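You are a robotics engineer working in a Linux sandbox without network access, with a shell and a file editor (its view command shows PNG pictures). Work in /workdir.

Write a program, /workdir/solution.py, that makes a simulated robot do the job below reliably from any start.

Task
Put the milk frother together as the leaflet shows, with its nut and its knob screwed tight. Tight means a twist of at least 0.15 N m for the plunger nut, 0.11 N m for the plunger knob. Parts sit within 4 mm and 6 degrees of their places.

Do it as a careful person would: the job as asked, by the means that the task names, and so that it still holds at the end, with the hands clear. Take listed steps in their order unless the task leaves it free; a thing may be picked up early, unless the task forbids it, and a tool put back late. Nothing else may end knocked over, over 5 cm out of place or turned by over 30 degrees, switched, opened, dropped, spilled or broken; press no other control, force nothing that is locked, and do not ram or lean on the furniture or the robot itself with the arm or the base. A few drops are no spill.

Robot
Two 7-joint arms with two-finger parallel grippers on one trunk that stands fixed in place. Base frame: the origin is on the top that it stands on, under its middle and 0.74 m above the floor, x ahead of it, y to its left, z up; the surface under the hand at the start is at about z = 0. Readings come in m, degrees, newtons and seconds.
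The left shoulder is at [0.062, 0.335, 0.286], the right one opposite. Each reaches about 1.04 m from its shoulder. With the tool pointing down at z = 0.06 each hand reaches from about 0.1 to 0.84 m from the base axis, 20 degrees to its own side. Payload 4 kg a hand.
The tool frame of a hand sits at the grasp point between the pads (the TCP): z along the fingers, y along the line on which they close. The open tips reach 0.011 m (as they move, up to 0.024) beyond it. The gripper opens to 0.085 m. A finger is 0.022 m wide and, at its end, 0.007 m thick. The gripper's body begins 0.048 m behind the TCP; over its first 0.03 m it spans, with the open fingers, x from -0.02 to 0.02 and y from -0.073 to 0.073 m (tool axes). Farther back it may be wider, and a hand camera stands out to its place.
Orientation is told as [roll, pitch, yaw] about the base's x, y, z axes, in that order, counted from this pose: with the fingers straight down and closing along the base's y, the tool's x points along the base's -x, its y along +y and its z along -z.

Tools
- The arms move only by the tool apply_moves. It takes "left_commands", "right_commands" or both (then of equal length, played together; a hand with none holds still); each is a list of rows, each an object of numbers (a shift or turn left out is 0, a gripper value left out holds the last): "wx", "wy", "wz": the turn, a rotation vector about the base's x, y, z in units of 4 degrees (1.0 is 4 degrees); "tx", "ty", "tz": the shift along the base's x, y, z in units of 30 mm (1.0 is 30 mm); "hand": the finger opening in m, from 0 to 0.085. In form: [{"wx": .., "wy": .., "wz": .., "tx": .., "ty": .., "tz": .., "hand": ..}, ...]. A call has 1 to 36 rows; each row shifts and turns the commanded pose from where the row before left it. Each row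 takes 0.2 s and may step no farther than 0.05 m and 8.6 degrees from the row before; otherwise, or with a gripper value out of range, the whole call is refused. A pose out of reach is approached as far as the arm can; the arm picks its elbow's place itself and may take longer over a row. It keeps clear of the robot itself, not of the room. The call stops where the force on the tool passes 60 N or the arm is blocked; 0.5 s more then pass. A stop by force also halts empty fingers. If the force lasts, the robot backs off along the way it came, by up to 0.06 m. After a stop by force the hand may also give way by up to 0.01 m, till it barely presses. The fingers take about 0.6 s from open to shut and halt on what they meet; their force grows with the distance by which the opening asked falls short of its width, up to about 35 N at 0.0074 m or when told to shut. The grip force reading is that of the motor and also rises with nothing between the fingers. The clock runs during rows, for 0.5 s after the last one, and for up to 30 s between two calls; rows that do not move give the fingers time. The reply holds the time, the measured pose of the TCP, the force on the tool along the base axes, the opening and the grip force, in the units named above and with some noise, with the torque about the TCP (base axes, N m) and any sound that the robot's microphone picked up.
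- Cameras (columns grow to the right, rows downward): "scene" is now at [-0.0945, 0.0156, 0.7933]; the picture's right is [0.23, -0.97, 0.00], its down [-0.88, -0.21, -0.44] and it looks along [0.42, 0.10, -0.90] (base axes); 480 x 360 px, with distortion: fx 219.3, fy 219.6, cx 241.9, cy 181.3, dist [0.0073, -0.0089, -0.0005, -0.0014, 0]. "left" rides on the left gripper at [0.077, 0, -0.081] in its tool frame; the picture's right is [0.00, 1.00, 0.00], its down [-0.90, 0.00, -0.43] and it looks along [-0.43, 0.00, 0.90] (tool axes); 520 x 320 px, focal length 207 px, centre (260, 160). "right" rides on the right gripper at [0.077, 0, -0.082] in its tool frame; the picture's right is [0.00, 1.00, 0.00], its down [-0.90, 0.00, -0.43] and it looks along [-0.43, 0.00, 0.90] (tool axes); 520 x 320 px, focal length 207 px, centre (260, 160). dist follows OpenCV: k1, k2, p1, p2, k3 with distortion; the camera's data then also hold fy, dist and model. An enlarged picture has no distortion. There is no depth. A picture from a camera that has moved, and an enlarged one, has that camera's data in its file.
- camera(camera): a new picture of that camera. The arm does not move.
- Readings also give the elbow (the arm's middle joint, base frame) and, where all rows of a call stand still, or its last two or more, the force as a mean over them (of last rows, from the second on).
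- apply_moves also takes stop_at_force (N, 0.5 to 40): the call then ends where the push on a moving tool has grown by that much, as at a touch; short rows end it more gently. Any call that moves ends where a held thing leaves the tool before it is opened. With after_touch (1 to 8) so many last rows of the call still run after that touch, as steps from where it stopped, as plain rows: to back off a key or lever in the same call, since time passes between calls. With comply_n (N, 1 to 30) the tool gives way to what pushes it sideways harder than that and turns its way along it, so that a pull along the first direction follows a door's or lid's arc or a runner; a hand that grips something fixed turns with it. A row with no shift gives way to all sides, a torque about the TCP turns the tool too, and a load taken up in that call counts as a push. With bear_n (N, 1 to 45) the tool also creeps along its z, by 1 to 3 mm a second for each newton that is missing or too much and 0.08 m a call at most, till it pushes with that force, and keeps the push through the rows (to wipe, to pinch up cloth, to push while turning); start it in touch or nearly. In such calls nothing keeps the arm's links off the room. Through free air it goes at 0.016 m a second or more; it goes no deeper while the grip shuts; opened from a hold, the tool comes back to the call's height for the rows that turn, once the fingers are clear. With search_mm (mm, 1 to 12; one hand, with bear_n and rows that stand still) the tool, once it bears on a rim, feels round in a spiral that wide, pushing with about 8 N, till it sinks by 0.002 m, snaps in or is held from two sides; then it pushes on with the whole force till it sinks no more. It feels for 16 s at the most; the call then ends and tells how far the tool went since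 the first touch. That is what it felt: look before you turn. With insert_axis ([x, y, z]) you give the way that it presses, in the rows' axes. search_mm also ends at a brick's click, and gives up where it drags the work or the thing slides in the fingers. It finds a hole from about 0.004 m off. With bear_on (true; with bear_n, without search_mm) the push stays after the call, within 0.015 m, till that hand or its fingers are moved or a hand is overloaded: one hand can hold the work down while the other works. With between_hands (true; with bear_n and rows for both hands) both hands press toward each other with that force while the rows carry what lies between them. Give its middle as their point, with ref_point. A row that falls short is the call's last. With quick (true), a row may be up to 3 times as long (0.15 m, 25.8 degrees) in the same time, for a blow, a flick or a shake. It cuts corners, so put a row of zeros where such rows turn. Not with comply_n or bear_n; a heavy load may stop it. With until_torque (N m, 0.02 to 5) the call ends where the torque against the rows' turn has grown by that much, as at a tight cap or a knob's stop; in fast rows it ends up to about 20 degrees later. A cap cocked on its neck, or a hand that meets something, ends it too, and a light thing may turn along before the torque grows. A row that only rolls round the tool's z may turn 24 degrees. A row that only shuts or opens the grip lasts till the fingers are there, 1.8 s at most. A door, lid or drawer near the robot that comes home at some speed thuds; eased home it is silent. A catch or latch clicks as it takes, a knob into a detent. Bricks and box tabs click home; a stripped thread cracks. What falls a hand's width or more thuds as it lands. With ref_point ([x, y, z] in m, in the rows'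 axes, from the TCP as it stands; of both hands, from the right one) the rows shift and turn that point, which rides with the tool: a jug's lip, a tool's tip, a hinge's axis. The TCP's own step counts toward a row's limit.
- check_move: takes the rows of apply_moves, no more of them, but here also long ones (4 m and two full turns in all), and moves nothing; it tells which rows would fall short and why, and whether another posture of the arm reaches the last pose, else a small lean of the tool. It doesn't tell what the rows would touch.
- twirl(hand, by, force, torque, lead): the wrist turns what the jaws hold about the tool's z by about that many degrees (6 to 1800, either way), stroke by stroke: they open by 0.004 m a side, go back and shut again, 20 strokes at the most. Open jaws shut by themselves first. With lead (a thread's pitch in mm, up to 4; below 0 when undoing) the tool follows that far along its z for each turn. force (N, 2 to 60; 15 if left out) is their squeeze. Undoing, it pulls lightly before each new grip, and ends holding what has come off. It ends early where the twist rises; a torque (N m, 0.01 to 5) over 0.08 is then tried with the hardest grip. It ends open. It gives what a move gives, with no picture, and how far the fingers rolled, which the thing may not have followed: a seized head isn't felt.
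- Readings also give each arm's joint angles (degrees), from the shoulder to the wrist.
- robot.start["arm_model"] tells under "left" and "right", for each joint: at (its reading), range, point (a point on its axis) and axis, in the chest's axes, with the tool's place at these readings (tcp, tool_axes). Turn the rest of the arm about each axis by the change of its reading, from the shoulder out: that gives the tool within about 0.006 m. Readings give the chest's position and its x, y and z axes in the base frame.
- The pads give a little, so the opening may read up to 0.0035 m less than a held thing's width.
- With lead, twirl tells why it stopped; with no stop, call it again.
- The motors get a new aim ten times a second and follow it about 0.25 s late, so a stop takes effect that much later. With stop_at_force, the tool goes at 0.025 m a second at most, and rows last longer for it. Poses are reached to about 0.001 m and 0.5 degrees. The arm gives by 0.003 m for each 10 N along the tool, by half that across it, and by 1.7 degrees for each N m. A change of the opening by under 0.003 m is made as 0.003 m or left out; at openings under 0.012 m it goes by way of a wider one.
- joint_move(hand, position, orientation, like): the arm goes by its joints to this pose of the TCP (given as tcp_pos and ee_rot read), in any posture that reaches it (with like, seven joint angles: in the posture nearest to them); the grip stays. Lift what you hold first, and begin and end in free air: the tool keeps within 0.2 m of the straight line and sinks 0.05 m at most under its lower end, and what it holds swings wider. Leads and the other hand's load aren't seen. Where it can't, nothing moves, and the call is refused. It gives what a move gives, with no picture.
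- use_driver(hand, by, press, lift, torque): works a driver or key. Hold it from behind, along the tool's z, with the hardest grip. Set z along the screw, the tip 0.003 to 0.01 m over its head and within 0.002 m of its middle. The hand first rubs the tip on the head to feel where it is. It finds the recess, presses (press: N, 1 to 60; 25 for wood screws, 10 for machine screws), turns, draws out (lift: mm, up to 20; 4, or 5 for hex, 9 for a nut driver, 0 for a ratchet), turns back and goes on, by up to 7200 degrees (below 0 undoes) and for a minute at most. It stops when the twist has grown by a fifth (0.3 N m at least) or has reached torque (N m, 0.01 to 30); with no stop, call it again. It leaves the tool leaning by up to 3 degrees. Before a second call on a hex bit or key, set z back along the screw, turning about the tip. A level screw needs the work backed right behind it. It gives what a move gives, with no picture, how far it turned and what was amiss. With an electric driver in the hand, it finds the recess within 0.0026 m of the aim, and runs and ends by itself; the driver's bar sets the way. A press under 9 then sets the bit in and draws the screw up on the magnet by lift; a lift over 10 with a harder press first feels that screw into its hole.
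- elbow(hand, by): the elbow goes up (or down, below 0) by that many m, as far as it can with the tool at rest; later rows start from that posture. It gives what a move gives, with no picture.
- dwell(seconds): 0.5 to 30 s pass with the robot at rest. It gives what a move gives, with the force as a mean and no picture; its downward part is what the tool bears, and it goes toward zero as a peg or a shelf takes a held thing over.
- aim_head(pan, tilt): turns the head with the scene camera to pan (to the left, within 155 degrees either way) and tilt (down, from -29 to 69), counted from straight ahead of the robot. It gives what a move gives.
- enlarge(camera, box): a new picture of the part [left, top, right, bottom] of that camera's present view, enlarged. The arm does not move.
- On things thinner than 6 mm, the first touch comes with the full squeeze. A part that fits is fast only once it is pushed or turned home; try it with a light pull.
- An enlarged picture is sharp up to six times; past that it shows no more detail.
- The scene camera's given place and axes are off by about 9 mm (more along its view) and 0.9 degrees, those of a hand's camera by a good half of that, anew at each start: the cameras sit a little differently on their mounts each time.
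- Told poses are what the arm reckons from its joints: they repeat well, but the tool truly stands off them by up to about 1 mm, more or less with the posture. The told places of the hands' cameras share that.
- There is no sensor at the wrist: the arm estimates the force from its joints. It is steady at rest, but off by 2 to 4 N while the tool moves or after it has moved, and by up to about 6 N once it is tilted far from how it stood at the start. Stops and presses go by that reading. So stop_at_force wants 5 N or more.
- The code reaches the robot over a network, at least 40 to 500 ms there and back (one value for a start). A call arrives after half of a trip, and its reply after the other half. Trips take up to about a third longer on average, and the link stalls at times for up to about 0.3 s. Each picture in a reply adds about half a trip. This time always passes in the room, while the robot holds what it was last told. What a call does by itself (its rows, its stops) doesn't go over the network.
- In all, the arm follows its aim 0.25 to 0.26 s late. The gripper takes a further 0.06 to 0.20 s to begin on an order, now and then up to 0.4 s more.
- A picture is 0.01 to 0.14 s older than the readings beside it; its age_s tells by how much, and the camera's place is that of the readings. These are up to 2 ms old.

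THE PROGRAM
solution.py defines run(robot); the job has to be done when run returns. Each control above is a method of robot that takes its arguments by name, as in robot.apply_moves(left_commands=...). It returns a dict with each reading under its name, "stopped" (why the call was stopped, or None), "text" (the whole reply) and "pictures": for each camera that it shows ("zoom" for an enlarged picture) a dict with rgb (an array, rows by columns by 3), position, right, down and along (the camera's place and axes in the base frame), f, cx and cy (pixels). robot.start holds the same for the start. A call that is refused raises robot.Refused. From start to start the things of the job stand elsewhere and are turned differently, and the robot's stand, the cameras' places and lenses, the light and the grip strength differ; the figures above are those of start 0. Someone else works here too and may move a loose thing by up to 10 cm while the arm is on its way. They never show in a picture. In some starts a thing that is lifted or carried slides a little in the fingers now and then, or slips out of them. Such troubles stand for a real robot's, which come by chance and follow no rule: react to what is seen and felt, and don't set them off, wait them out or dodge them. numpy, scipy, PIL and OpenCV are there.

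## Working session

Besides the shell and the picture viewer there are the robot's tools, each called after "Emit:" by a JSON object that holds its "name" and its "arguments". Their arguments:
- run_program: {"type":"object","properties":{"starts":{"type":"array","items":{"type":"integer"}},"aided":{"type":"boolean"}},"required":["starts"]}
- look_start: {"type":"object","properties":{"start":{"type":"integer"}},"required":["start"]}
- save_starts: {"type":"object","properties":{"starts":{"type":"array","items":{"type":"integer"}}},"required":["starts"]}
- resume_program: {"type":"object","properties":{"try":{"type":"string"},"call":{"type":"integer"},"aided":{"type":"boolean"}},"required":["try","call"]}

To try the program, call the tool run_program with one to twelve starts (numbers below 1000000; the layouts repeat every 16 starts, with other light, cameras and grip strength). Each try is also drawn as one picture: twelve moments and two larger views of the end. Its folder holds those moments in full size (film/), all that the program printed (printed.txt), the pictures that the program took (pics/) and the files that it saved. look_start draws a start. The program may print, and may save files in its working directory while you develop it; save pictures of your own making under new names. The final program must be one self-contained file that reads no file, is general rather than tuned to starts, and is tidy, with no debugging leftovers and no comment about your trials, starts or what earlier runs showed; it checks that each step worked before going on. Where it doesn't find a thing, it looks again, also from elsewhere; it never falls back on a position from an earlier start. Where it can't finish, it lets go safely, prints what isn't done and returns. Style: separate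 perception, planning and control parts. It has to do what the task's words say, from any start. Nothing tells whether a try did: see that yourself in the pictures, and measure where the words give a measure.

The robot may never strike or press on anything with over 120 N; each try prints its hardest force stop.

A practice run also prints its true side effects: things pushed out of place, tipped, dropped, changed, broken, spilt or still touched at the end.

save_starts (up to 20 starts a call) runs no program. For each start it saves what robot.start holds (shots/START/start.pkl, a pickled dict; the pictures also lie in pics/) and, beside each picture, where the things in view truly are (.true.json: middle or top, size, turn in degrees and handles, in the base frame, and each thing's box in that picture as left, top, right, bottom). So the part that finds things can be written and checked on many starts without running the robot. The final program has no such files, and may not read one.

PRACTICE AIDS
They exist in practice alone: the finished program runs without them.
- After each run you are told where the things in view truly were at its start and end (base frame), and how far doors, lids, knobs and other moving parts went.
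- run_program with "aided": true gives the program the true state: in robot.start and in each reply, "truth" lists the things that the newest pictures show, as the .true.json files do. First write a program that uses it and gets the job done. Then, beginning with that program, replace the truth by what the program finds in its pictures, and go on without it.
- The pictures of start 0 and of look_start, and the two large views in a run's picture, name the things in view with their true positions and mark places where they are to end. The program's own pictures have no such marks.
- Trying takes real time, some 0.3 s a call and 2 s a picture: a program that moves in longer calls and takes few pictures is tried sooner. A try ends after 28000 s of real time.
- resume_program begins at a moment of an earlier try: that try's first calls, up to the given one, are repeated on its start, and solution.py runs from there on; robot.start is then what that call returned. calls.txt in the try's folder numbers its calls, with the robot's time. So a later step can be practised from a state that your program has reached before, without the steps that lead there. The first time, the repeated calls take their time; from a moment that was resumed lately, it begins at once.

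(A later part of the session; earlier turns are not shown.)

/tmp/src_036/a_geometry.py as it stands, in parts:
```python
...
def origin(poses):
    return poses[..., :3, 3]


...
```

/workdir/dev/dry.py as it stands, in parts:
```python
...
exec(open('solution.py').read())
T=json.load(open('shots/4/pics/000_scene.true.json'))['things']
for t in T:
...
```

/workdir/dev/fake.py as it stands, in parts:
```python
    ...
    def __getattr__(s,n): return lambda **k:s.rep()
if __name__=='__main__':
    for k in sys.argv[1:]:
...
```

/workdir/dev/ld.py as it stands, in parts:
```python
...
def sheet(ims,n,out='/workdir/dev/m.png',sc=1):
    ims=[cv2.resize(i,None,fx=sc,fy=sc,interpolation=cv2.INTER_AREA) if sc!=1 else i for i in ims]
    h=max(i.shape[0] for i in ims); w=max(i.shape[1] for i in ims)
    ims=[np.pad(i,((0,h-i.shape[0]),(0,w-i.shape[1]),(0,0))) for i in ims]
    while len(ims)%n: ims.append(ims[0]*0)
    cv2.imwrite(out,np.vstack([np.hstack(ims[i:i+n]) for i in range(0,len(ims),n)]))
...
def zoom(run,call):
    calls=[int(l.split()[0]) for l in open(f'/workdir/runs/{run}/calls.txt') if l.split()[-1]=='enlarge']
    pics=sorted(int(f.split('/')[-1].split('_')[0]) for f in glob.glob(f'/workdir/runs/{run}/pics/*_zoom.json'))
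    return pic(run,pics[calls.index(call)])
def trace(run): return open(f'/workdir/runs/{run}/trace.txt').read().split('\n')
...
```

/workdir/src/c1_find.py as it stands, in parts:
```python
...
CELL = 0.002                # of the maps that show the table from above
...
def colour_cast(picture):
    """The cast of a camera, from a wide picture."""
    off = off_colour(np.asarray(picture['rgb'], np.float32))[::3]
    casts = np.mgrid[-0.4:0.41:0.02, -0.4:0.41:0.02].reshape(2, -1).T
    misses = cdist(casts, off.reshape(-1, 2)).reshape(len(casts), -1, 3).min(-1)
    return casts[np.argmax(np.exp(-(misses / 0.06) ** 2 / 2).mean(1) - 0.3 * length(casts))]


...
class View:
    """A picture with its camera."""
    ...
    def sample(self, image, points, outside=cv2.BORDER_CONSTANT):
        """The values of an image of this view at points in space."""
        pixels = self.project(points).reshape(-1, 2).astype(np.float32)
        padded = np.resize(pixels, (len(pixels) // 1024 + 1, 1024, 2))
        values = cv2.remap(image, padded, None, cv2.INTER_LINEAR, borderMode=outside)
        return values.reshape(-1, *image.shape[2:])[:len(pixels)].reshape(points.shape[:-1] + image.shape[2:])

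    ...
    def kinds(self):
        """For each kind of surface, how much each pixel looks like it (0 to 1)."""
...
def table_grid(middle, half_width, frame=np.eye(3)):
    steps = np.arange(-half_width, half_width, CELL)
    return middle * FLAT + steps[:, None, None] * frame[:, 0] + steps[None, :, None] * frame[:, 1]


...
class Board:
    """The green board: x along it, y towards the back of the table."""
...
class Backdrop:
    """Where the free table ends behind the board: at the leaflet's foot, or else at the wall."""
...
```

```bash
cd /workdir; cat > /tmp/k1.py <<'E'
import re,glob,numpy as np
T=[];F=[]
for f in sorted(glob.glob('/workdir/runs/0[34]*/trace.txt')):
    for l in open(f):
        m=re.search(r'^ *(\d+) .*lying knob \[(.*?)\] tilt (\S+) score (\S+) truth centre (\[.*?\])',l)
        if m:
            p=np.array(m.group(2).split(),float)/1000; t=np.array(eval(m.group(5)))
            (T if np.hypot(*(p-t)[:2])<0.02 else F).append((float(m.group(4)),f.split('/')[3],int(m.group(1)),float(m.group(3)),t[2]))
T=sorted(set(T));F=sorted(set(F),reverse=True)
print(len(T),len(F))
print('true',T[:30]); print('false',F[:15])
print(np.percentile([t[0] for t in T],[5,25,50,75]))
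E
python3 /tmp/k1.py; cat src/c2_fit*
```

```text
87 45
true [(0.35, '040_start310', 429, 0.0, np.float64(0.013)), (0.37, '032_start56', 456, 0.0, np.float64(0.013)), (0.39, '033_start70', 483, 0.0, np.float64(0.013)), (0.4, '033_start70', 483, 0.0, np.float64(0.013)), (0.41, '032_start70', 487, 0.0, np.float64(0.013)), (0.41, '034_start120', 442, 5.8, np.float64(0.013)), (0.41, '034_start70', 404, 0.0, np.float64(0.013)), (0.41, '036_start134', 420, 0.0, np.float64(0.013)), (0.45, '036_start134', 443, 0.0, np.float64(0.013)), (0.47, '032_start56', 471, 0.0, np.float64(0.013)), (0.47, '036_start134', 413, 0.0, np.float64(0.013)), (0.48, '040_start310', 485, 0.0, np.float64(0.013)), (0.48, '040_start312', 404, 0.0, np.float64(0.013)), (0.5, '030_start49', 420, 0.0, np.float64(0.013)), (0.5, '033_start48', 396, 2.7, np.float64(0.013)), (0.5, '036_start128', 437, 0.0, np.float64(0.013)), (0.52, '031_start68', 424, 0.0, np.float64(0.013)), (0.52, '034_start113', 464, 0.0, np.float64(0.013)), (0.52, '036_start140', 421, 0.0, np.float64(0.013)), (0.53, '031_start65', 394, 0.0, np.float64(0.013)), (0.53, '040_start321', 388, 0.0, np.float64(0.013)), (0.54, '031_start65', 388, 0.0, np.float64(0.013)), (0.54, '032_start44', 397, 0.0, np.float64(0.013)), (0.55, '032_start61', 403, 63.0, np.float64(0.024)), (0.55, '033_start80', 432, 0.0, np.float64(0.013)), (0.56, '032_start76', 449, 0.0, np.float64(0.013)), (0.57, '034_start124', 382, 0.0, np.float64(0.013)), (0.58, '033_start93', 398, 102.0, np.float64(0.024)), (0.59, '032_start44', 391, 0.0, np.float64(0.013)), (0.59, '032_start56', 477, 0.0, np.float64(0.013))]
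false [(0.3, '040_start310', 450, 90.0, np.float64(0.013)), (0.29, '040_start310', 455, 84.4, np.float64(0.013)), (0.29, '034_start113', 439, 114.5, np.float64(0.013)), (0.28, '036_start140', 413, 103.6, np.float64(0.013)), (0.25, '040_start310', 455, 79.8, np.float64(0.013)), (0.24, '040_start310', 455, 77.4, np.float64(0.013)), (0.23, '040_start310', 465, 42.4, np.float64(0.013)), (0.23, '040_start310', 465, 40.1, np.float64(0.013)), (0.23, '034_start113', 449, 78.4, np.float64(0.013)), (0.23, '033_start70', 483, 0.0, np.float64(0.013)), (0.22, '034_start113', 449, 78.3, np.float64(0.013)), (0.19, '036_start134', 432, 83.4, np.float64(0.013)), (0.18, '040_start310', 434, 97.5, np.float64(0.013)), (0.18, '032_start56', 461, 101.1, np.float64(0.013)), (0.18, '032_start56', 461, 101.0, np.float64(0.013))]
[0.41 0.54 0.63 0.67]
def outline(part, places, eye):
    """Points on a part's edges as seen from the eye, the way across each edge, and which are in sight."""
    eyes = carry(np.linalg.inv(places), [eye])
    corners = np.array(part.profile).reshape(-1, 2)
    sides = unit(np.diff(corners, axis=0)[:, ::-1] * [1, -1])
    faces = np.r_[[(0, -1)], sides, [(0, 1)]]
    circles = [(*corner, below, above) for corner, below, above in zip(corners, faces, faces[1:])]
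    circles += [(radius, height, np.array([0, way]), np.array([1, way])) for radius, height, way in part.marks]
    points, tangents, seen = [], [], []
    for index, (radius, height, below, above) in enumerate(circles):
        out = heading(np.linspace(0, 360, 24 if radius < 0.006 else 48, endpoint=False))
        ring = radius * out + height * UP
        first, second = (dot(unit(eyes - ring), face[0] * out + face[1] * UP) for face in (below, above))
        if index >= len(corners):
            visible = first > 0.2
        else:
            convex = below[0] * above[1] - below[1] * above[0] > 0
            crease = (np.minimum(first, second) > 0.15) & (dot(below, above) < 0.72)
            visible = crease | (convex & (first * second < 0))
        points.append(np.broadcast_to(ring, visible.shape + (3,)))
        tangents.append(np.broadcast_to(np.cross(UP, out), visible.shape + (3,)))
        seen.append(visible)

    # Each side also shows two straight edges, where the line of sight grazes it.
    bearing = np.degrees(np.arctan2(eyes[..., 1], eyes[..., 0]))
    for low, high, side in zip(corners, corners[1:], sides):
        count = int(min(10, 12 * length(high - low) / corners[:, 0].max()))
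        if side[0] < 0.3 or count == 0:
            continue
        cosine = (dot(low, side) - side[1] * eyes[..., 2]) / (side[0] * length(eyes[..., :2]) + 1e-9)
        out = heading(bearing + np.repeat([-1, 1], count) * np.degrees(np.arccos(np.clip(cosine, -1, 1))))
        radius, height = np.tile(np.linspace(low, high, count + 2)[1:-1], (2, 1)).T
        points.append(radius[:, None] * out + height[:, None] * UP)
        tangents.append((high - low)[0] * out + (high - low)[1] * UP)
        seen.append(np.broadcast_to((np.abs(cosine) < 1) & (np.abs(unit(eyes)[..., 2]) < 0.97), out.shape[:-1]))
    points = carry(places, np.concatenate(points, -2))
    tangents = np.concatenate(tangents, -2) @ np.swapaxes(places[..., :3, :3], -1, -2)
    return points, unit(np.cross(tangents, points - eye)), np.concatenate(seen, -1)


def edges(view, points, normals, reach):
    """How far along its normal the edge near each point lies, and how clear it is (0 to 1)."""
    pixel = np.median(length(points - view.eye)) / view.focal
    step = max(reach / 8, 0.7 * pixel)
    count = int(np.ceil(reach / step)) + 2
    offsets = np.arange(-count, count + 1) * step
    lines = view.sample(view.blurred(0.7 * step / pixel),
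                        points[..., None, :] + offsets[:, None] * normals[..., None, :], cv2.BORDER_REPLICATE)
    slopes = length(lines[..., 2:, :] - lines[..., :-2, :]) / (lines.mean((-1, -2))[..., None] + 20)
    tops = (slopes[..., 1:-1] >= slopes[..., 2:]) & (slopes[..., 1:-1] >= slopes[..., :-2])
    clearness = tops * slopes[..., 1:-1] / (slopes[..., 1:-1] + 0.1)
    best = np.argmax(clearness * (1 - 0.4 * (offsets[2:-2] / offsets[-3]) ** 2), -1)[..., None]
    before, peak, after = (np.take_along_axis(slopes, best + shift, -1)[..., 0] for shift in range(3))
    fraction = np.clip((after - before) / (2 * (2 * peak - before - after) + 1e-9), -0.5, 0.5)
    return offsets[2:-2][best[..., 0]] + step * fraction, np.take_along_axis(clearness, best, -1)[..., 0], pixel


def robust_solution(rows, misses, weights, scale, prior, wanted):
    """Least squares that heeds misses far beyond the scale little, drawn toward `wanted` by the prior."""
    change = np.zeros(wanted.shape)
    for widen in (4, 2, 1, 1):
        left = misses - (rows @ change[..., None])[..., 0]
        heeded = np.swapaxes(rows * (weights / (1 + (left / (widen * scale)) ** 2) ** 2)[..., None], -1, -2)
        heeded /= 10 * scale ** 2
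        change = np.linalg.solve(heeded @ rows + prior,
                                 heeded @ misses[..., None] + prior @ wanted[..., None])[..., 0]
    return change


def fit(views, part, guesses, play, tilt, reach=0.003, hidden=None):
    """Fit a part's outline to the pictures, from each of the guesses.

    The columns of `play` tell how far its middle may well be off in three ways, `tilt` how far its axis may.
    Returns the places and, for each, how much of the outline the pictures bear out (0 to 1).
    """
    prior = np.linalg.inv(block_diag(play @ play.T, np.radians(tilt) ** 2 * np.eye(3)))
    places = guesses
    for reach in reach * np.array([1, 1, 0.6, 0.4, 0.25, 0.15, 0.1, 0.1]):
        middles = carry(places, [part.middle * UP])
        rows, misses, weights, seens, nearness = [], [], [], [], []
        for view in views:
            points, normals, seen = outline(part, places, view.eye)
            seen = seen & view.shows(points) & (True if hidden is None else ~hidden(points))
            miss, clearness, pixel = edges(view, points, normals, reach)
            rows.append(np.concatenate([normals, np.cross(points - middles, normals)], -1))
            misses.append(miss), seens.append(seen), weights.append(seen * clearness)
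            nearness.append(np.exp(-(miss / max(0.00025, pixel)) ** 2 / 2))
        rows = np.concatenate(rows, -2)
        misses, weights, seens, nearness = (np.concatenate(a, -1) for a in (misses, weights, seens, nearness))
        back = np.concatenate([(carry(guesses, [part.middle * UP]) - middles)[..., 0, :],
                               np.radians(turn_between(places, guesses))], -1)
        change = robust_solution(rows, misses, weights, max(reach / 4, 0.0002), prior, back)
        places = shifted(turned(places, np.degrees(change[..., 3:]), middles[..., 0, :]), change[..., :3])
    return places, np.sum(weights * nearness, -1) / np.maximum(seens.sum(-1), 30)


def lowest(part, axis):
    """The height of a part's lowest point over its origin, with its axis as given."""
    radius, height = np.array(part.profile + ((part.drums[0][0], 0),) * (part.radius > 0.02)).T
    return np.min(axis[..., 2:] * height - length(axis * FLAT)[..., None] * radius, -1)


def ways_to_lie(name, view, middle):
    """The ways in which a part that is seen there may lie, on the table and on the board."""
    part = PARTS[name]
    turns = np.array([0 * UP] + [tilt * heading(bearing) for tilt in part.tilts for bearing in range(0, 360, 30)])
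    frames = np.repeat(rotation(turns), 2, 0)
    axis = frames[..., 2]
    heights = np.tile([0, BOARD_TOP], len(turns)) - lowest(part, axis) + part.middle * axis[:, 2]
    return pose(view.slide(middle, heights) - part.middle * axis, frames)
```

```bash
cd /workdir; cat > /tmp/k2.py <<'E'
exec(open('/workdir/dev/ld.py').read())
ims=[]
for run,c in (('040_start310',428),('040_start310',429),('040_start308',760),('040_start308',763)):
    p=zoom(run,c); im=np.ascontiguousarray(p['rgb'][:,:,::-1]); ims.append(cv2.resize(im,(640,int(640*im.shape[0]/im.shape[1]))))
sheet(ims,2)
E
python3 /tmp/k2.py
```

```text
(no output)
```

View /workdir/dev/m.png

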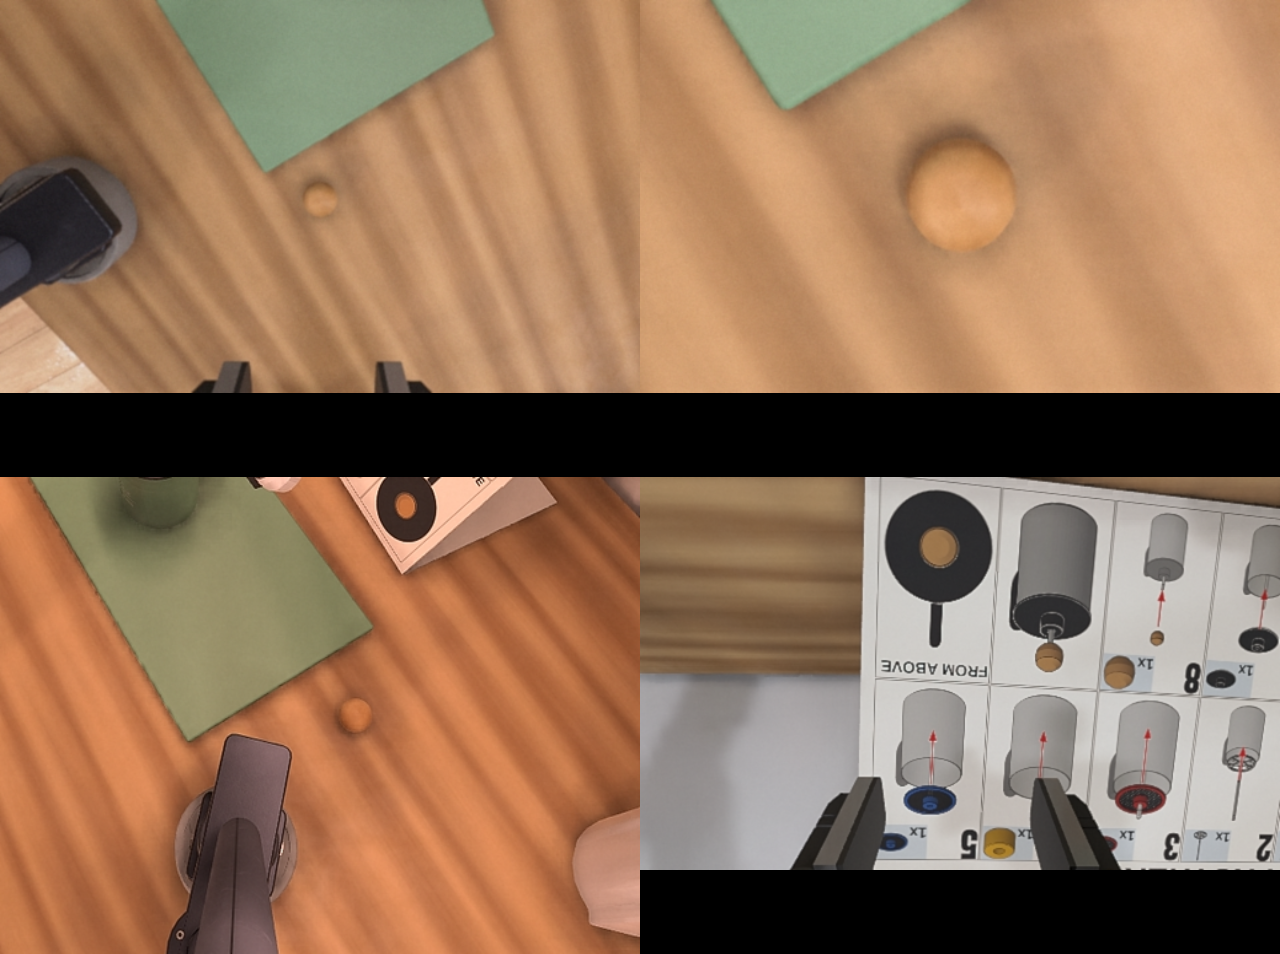

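```bash
cd /workdir; cat > /tmp/k3.py <<'E'
exec(open('/workdir/dev/ld.py').read())
import os
S={}
for f in sorted(glob.glob('/workdir/shots/*/pics/000_scene.png')): S[int(f.split('/')[3])]=(os.path.dirname(f),'000_scene')
for f in sorted(glob.glob('/workdir/runs/0[34]*/pics/000_scene.png')):
    d=os.path.dirname(f); z=sorted(glob.glob(d+'/*_zoom.png'))
    if z: S[int(f.split('start')[1].split('/')[0])]=(d,os.path.basename(z[0])[:-4])
def load(d,n):
    p=json.load(open(f'{d}/{n}.json')); p['rgb']=cv2.imread(f'{d}/{n}.png')[:,:,::-1]; return p
def show(k):
    d,n=S[k]
    v=View(load(d,n),cast=colour_cast(load(d,'000_scene'))); b=Board(v); bd=Backdrop(v,b)
    grid=table_grid(origin(b.place),0.6,b.place[:3,:3])
    im=np.ascontiguousarray(v.sample(v.rgb,grid)[:,:,::-1]).clip(0,255).astype(np.uint8)
    cov=v.sample(1-v.kinds['ground'],grid)>0.5
    im[cov]=im[cov]*0.6+np.array([100,0,0])
    for i,f in enumerate(bd.feet): im[i,min(599,int((f+0.6)/CELL))]=(0,0,255)
    loc=(bd.bare-origin(b.place))@b.place[:3,:2]
    H=ConvexHull(loc); pts=np.int32((loc[H.vertices][:,::-1]+0.6)/CELL); cv2.polylines(im,[pts],True,(0,255,255),1)
    cv2.putText(im,'%d L%d'%(k,k%16),(5,25),0,.8,(0,255,255),2)
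    return im
if __name__=='__main__':
    if sys.argv[1]=='far':
        out=[]
        for k,(d,n) in sorted(S.items()):
            v=View(load(d,n),cast=colour_cast(load(d,'000_scene'))); b=Board(v); bd=Backdrop(v,b)
            loc=(bd.bare-origin(b.place))@b.place[:3,:2]
            if loc[:,1].max()>0.47: out.append((k,k%16,round(loc[:,1].max(),2)))
        print(out)
    else: sheet([show(int(k)) for k in sys.argv[1:]],3,sc=0.8)
E
python3 /tmp/k3.py far; python3 /tmp/k3.py 308 4 20 310 314 300
```

```text
[(14, 14, np.float64(0.53)), (46, 14, np.float64(0.52)), (70, 6, np.float64(0.53)), (78, 14, np.float64(0.52)), (142, 14, np.float64(0.52)), (206, 14, np.float64(0.52)), (211, 3, np.float64(0.47)), (214, 6, np.float64(0.56)), (217, 9, np.float64(0.47)), (302, 14, np.float64(0.51)), (317, 13, np.float64(0.59)), (318, 14, np.float64(0.52)), (321, 1, np.float64(0.59)), (1003, 11, np.float64(0.57)), (1006, 14, np.float64(0.53)), (1019, 11, np.float64(0.57))]Traceback (most recent call last):
  File "/tmp/k3.py", line 30, in <module>
    else: sheet([show(int(k)) for k in sys.argv[1:]],3,sc=0.8)
                 ~~~~^^^^^^^^
  File "/tmp/k3.py", line 11, in show
    d,n=S[k]
        ~^^^
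KeyError: 20
```

View /workdir/dev/m.png

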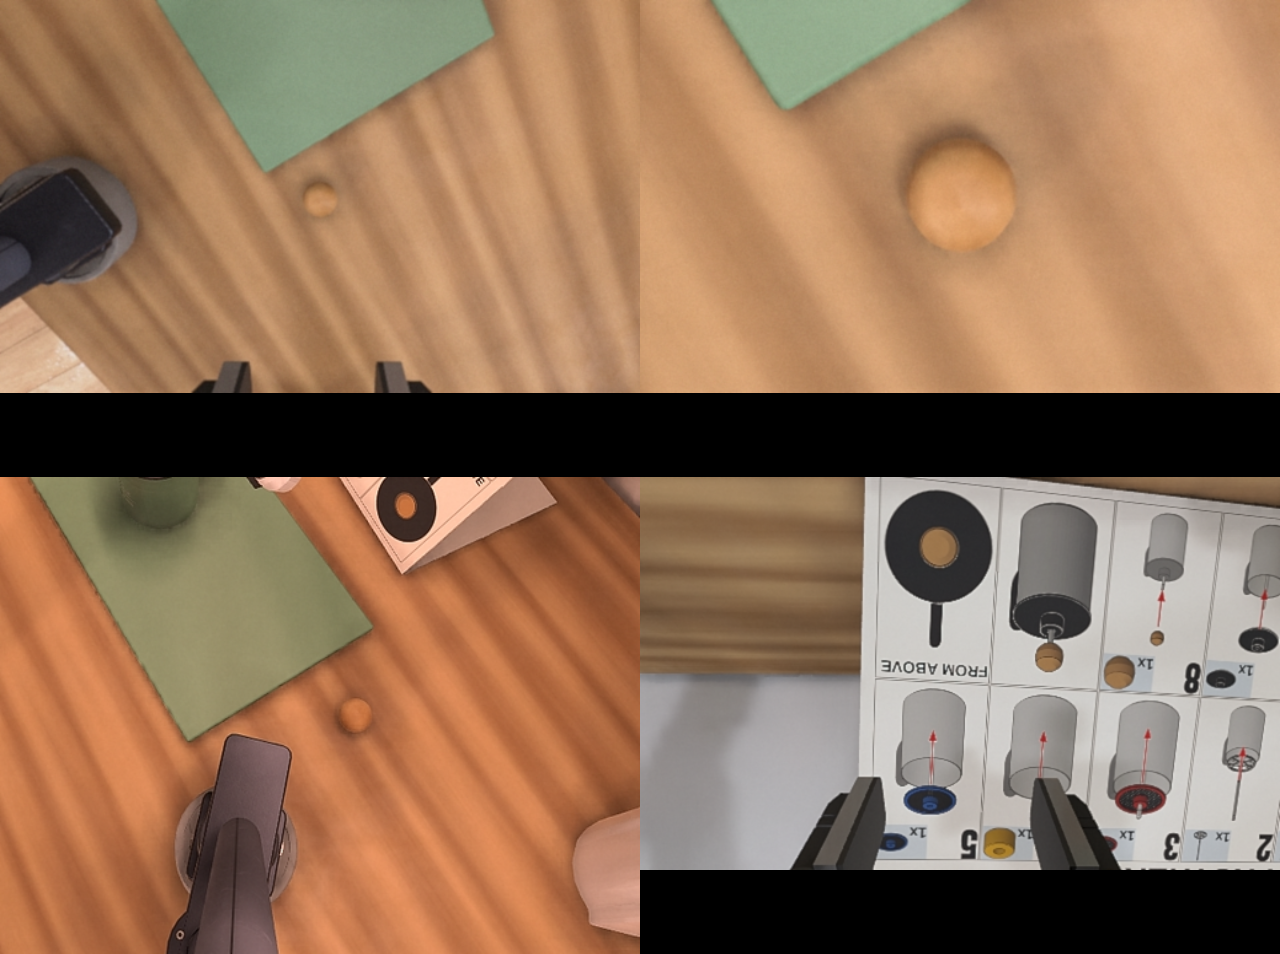

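```bash
cd /workdir; python3 /tmp/k3.py 308 317 321 214 1003 318
```

```text
(no output)
```

View /workdir/dev/m.png

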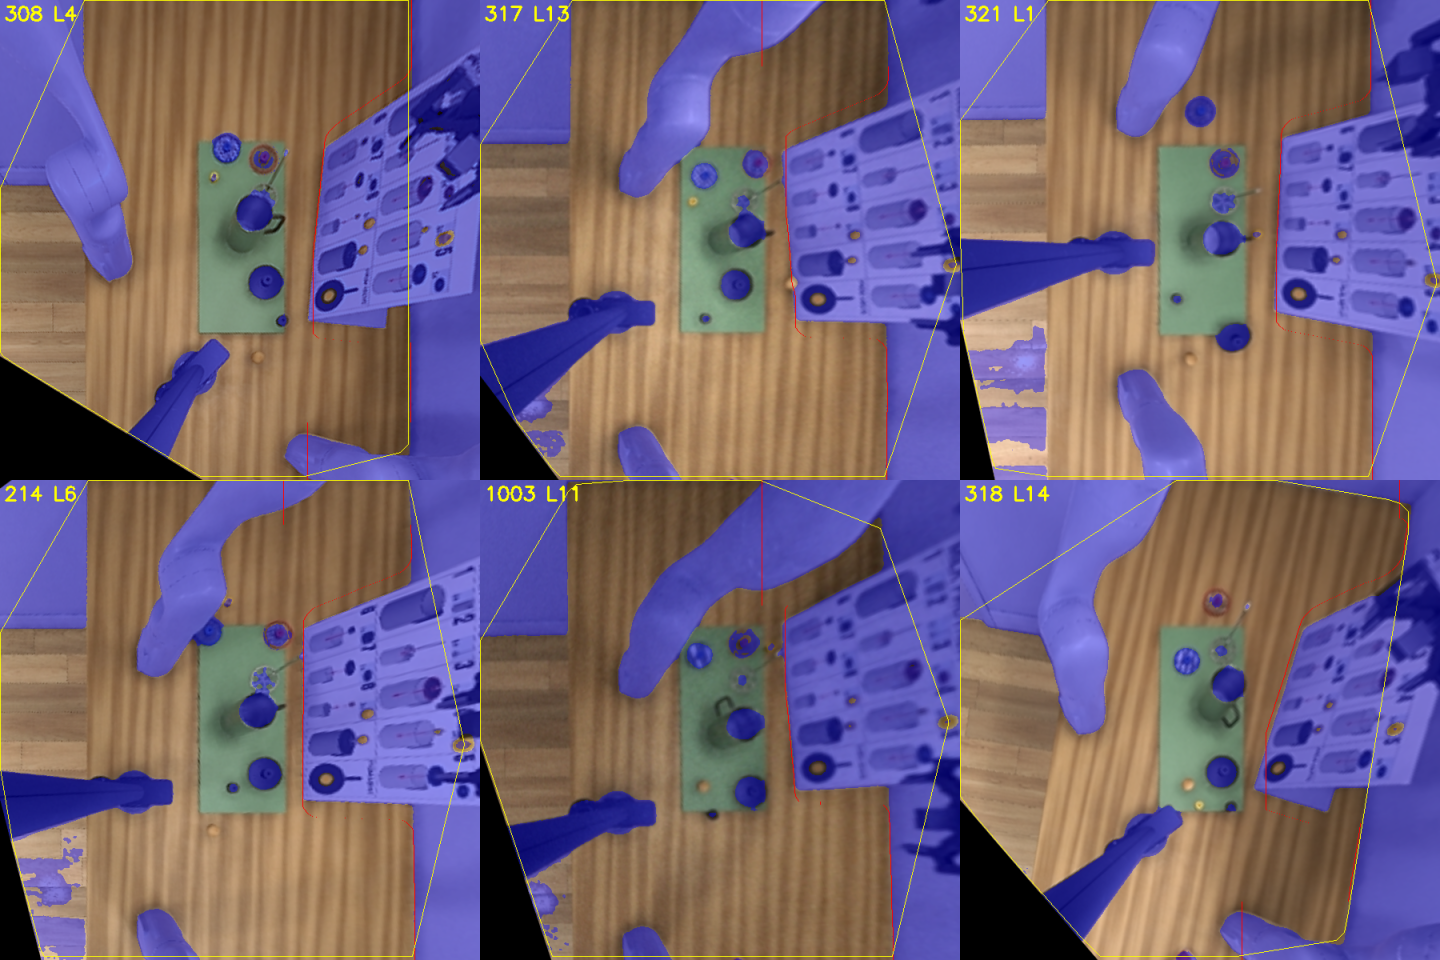

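```bash
cd /workdir; cat > /tmp/k4.py <<'E'
import re,glob,numpy as np,collections
D=collections.defaultdict(list)
for f in sorted(glob.glob('/workdir/runs/03[4-9]*/trace.txt')+glob.glob('/workdir/runs/04*/trace.txt')):
    for l in open(f):
        m=re.search(r'^ *(\d+) .* (lying|held|standing) ([a-z ]+?) \[(.*?)\] .*score (\S+)(?: truth centre (\[.*?\]))?',l)
        if m:
            p=np.array(m.group(4).split(),float)/1000
            ok=None
            if m.group(6) and m.group(2)=='lying':
                t=np.array(eval(m.group(6))); ok=bool(np.hypot(*(p-t)[:2])<0.02)
            D[m.group(2),m.group(3),ok].append((float(m.group(5)),f.split('/')[3][:3]+'_'+f.split('/')[3][9:],int(m.group(1))))
for k,v in sorted(D.items(),key=str):
    v=sorted(set(v),reverse=k[2] is False)
    print(k,len(v),' '.join('%.2f@%s:%d'%x for x in v[:7]),'med',np.median([x[0] for x in v]))
E
python3 /tmp/k4.py
```

```text
('held', 'coarse sieve', None) 72 0.48@034_103:101 0.49@034_103:105 0.50@036_128:79 0.50@040_312:81 0.51@040_320:74 0.53@034_113:78 0.53@034_70:73 med 0.57
('held', 'fine sieve', None) 71 0.51@034_103:158 0.51@036_121:138 0.51@040_318:155 0.52@034_103:153 0.52@034_113:136 0.52@036_135:156 0.52@036_138:130 med 0.58
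('held', 'knob', None) 74 0.56@034_115:375 0.57@040_319:456 0.58@034_70:411 0.58@040_319:462 0.59@034_120:449 0.60@036_137:422 0.62@036_142:400 med 0.685
('held', 'lid', None) 70 0.51@036_141:399 0.52@036_141:395 0.52@040_313:444 0.53@036_137:393 0.53@040_312:379 0.54@036_131:490 0.55@034_114:334 med 0.59
('held', 'nut', None) 89 0.48@036_137:166 0.58@034_115:155 0.60@040_315:159 0.62@034_115:159 0.62@040_315:154 0.64@036_142:156 0.65@034_117:166 med 0.71
('held', 'plunger with its sieves', None) 109 0.51@036_128:397 0.54@034_75:369 0.55@034_75:224 0.55@036_142:182 0.57@036_134:374 0.57@036_138:186 0.57@036_141:375 med 0.63
('held', 'plunger', None) 74 0.48@034_117:60 0.50@034_75:57 0.51@036_121:62 0.52@034_121:60 0.52@034_70:54 0.52@036_142:54 0.52@040_310:56 med 0.63
('held', 'spacer', None) 78 0.57@040_315:103 0.58@036_128:112 0.61@034_75:120 0.61@036_134:109 0.61@036_137:114 0.61@036_139:183 0.62@034_120:143 med 0.69
('lying', 'coarse sieve', True) 69 0.59@036_142:67 0.61@040_313:72 0.63@036_128:72 0.64@036_137:74 0.64@036_138:69 0.64@040_320:69 0.65@034_103:77 med 0.69
('lying', 'fine sieve', False) 2 0.45@036_130:155 0.11@036_140:135 med 0.28
('lying', 'fine sieve', True) 48 0.42@036_130:149 0.44@040_316:130 0.48@040_316:146 0.50@036_140:129 0.51@040_319:146 0.58@036_138:123 0.59@034_103:147 med 0.665
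('lying', 'knob', False) 37 0.30@040_310:450 0.29@040_310:455 0.29@034_113:439 0.28@036_140:413 0.25@040_310:455 0.24@040_310:455 0.23@040_310:465 med 0.13
('lying', 'knob', True) 46 0.35@040_310:429 0.41@034_120:442 0.41@034_70:404 0.41@036_134:420 0.45@036_134:443 0.47@036_134:413 0.48@040_310:485 med 0.635
('lying', 'lid', True) 44 0.25@034_113:384 0.53@040_320:373 0.54@034_116:373 0.55@036_130:423 0.55@036_138:352 0.55@040_313:395 0.56@040_313:417 med 0.62
('lying', 'nut', True) 45 0.41@036_137:159 0.51@036_121:158 0.53@040_313:156 0.53@040_320:173 0.55@036_142:149 0.57@040_320:180 0.59@036_139:236 med 0.63
('lying', 'plunger with its sieves', None) 73 0.60@036_137:359 0.60@036_142:336 0.62@034_70:348 0.62@036_128:387 0.62@036_141:365 0.62@040_310:375 0.62@040_312:350 med 0.67
('lying', 'plunger', True) 41 0.66@040_318:48 0.69@036_140:50 0.70@034_115:43 0.70@034_117:49 0.70@036_121:51 0.71@034_121:49 0.71@036_131:45 med 0.74
('lying', 'spacer', True) 53 0.49@036_128:105 0.49@036_139:141 0.50@036_139:155 0.51@036_139:162 0.53@036_139:176 0.55@036_134:97 0.57@036_142:95 med 0.65
('standing', 'fine sieve', None) 300 0.41@036_131:337 0.42@036_131:344 0.43@034_75:280 0.43@036_142:267 0.45@036_142:253 0.45@036_142:260 0.46@036_131:323 med 0.6
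('standing', 'knob', None) 349 0.48@036_134:503 0.48@036_141:480 0.48@036_141:513 0.48@036_141:522 0.48@036_141:544 0.48@036_141:555 0.49@034_70:508 med 0.67
('standing', 'nut', None) 71 0.52@034_75:309 0.53@036_142:196 0.58@034_114:197 0.59@036_121:236 0.59@036_138:270 0.59@040_313:244 0.62@036_130:265 med 0.68
('standing', 'rod end', None) 607 0.16@036_131:55 0.16@040_319:59 0.17@036_131:425 0.18@036_131:76 0.19@036_131:445 0.20@040_314:339 0.45@034_70:298 med 0.76
```

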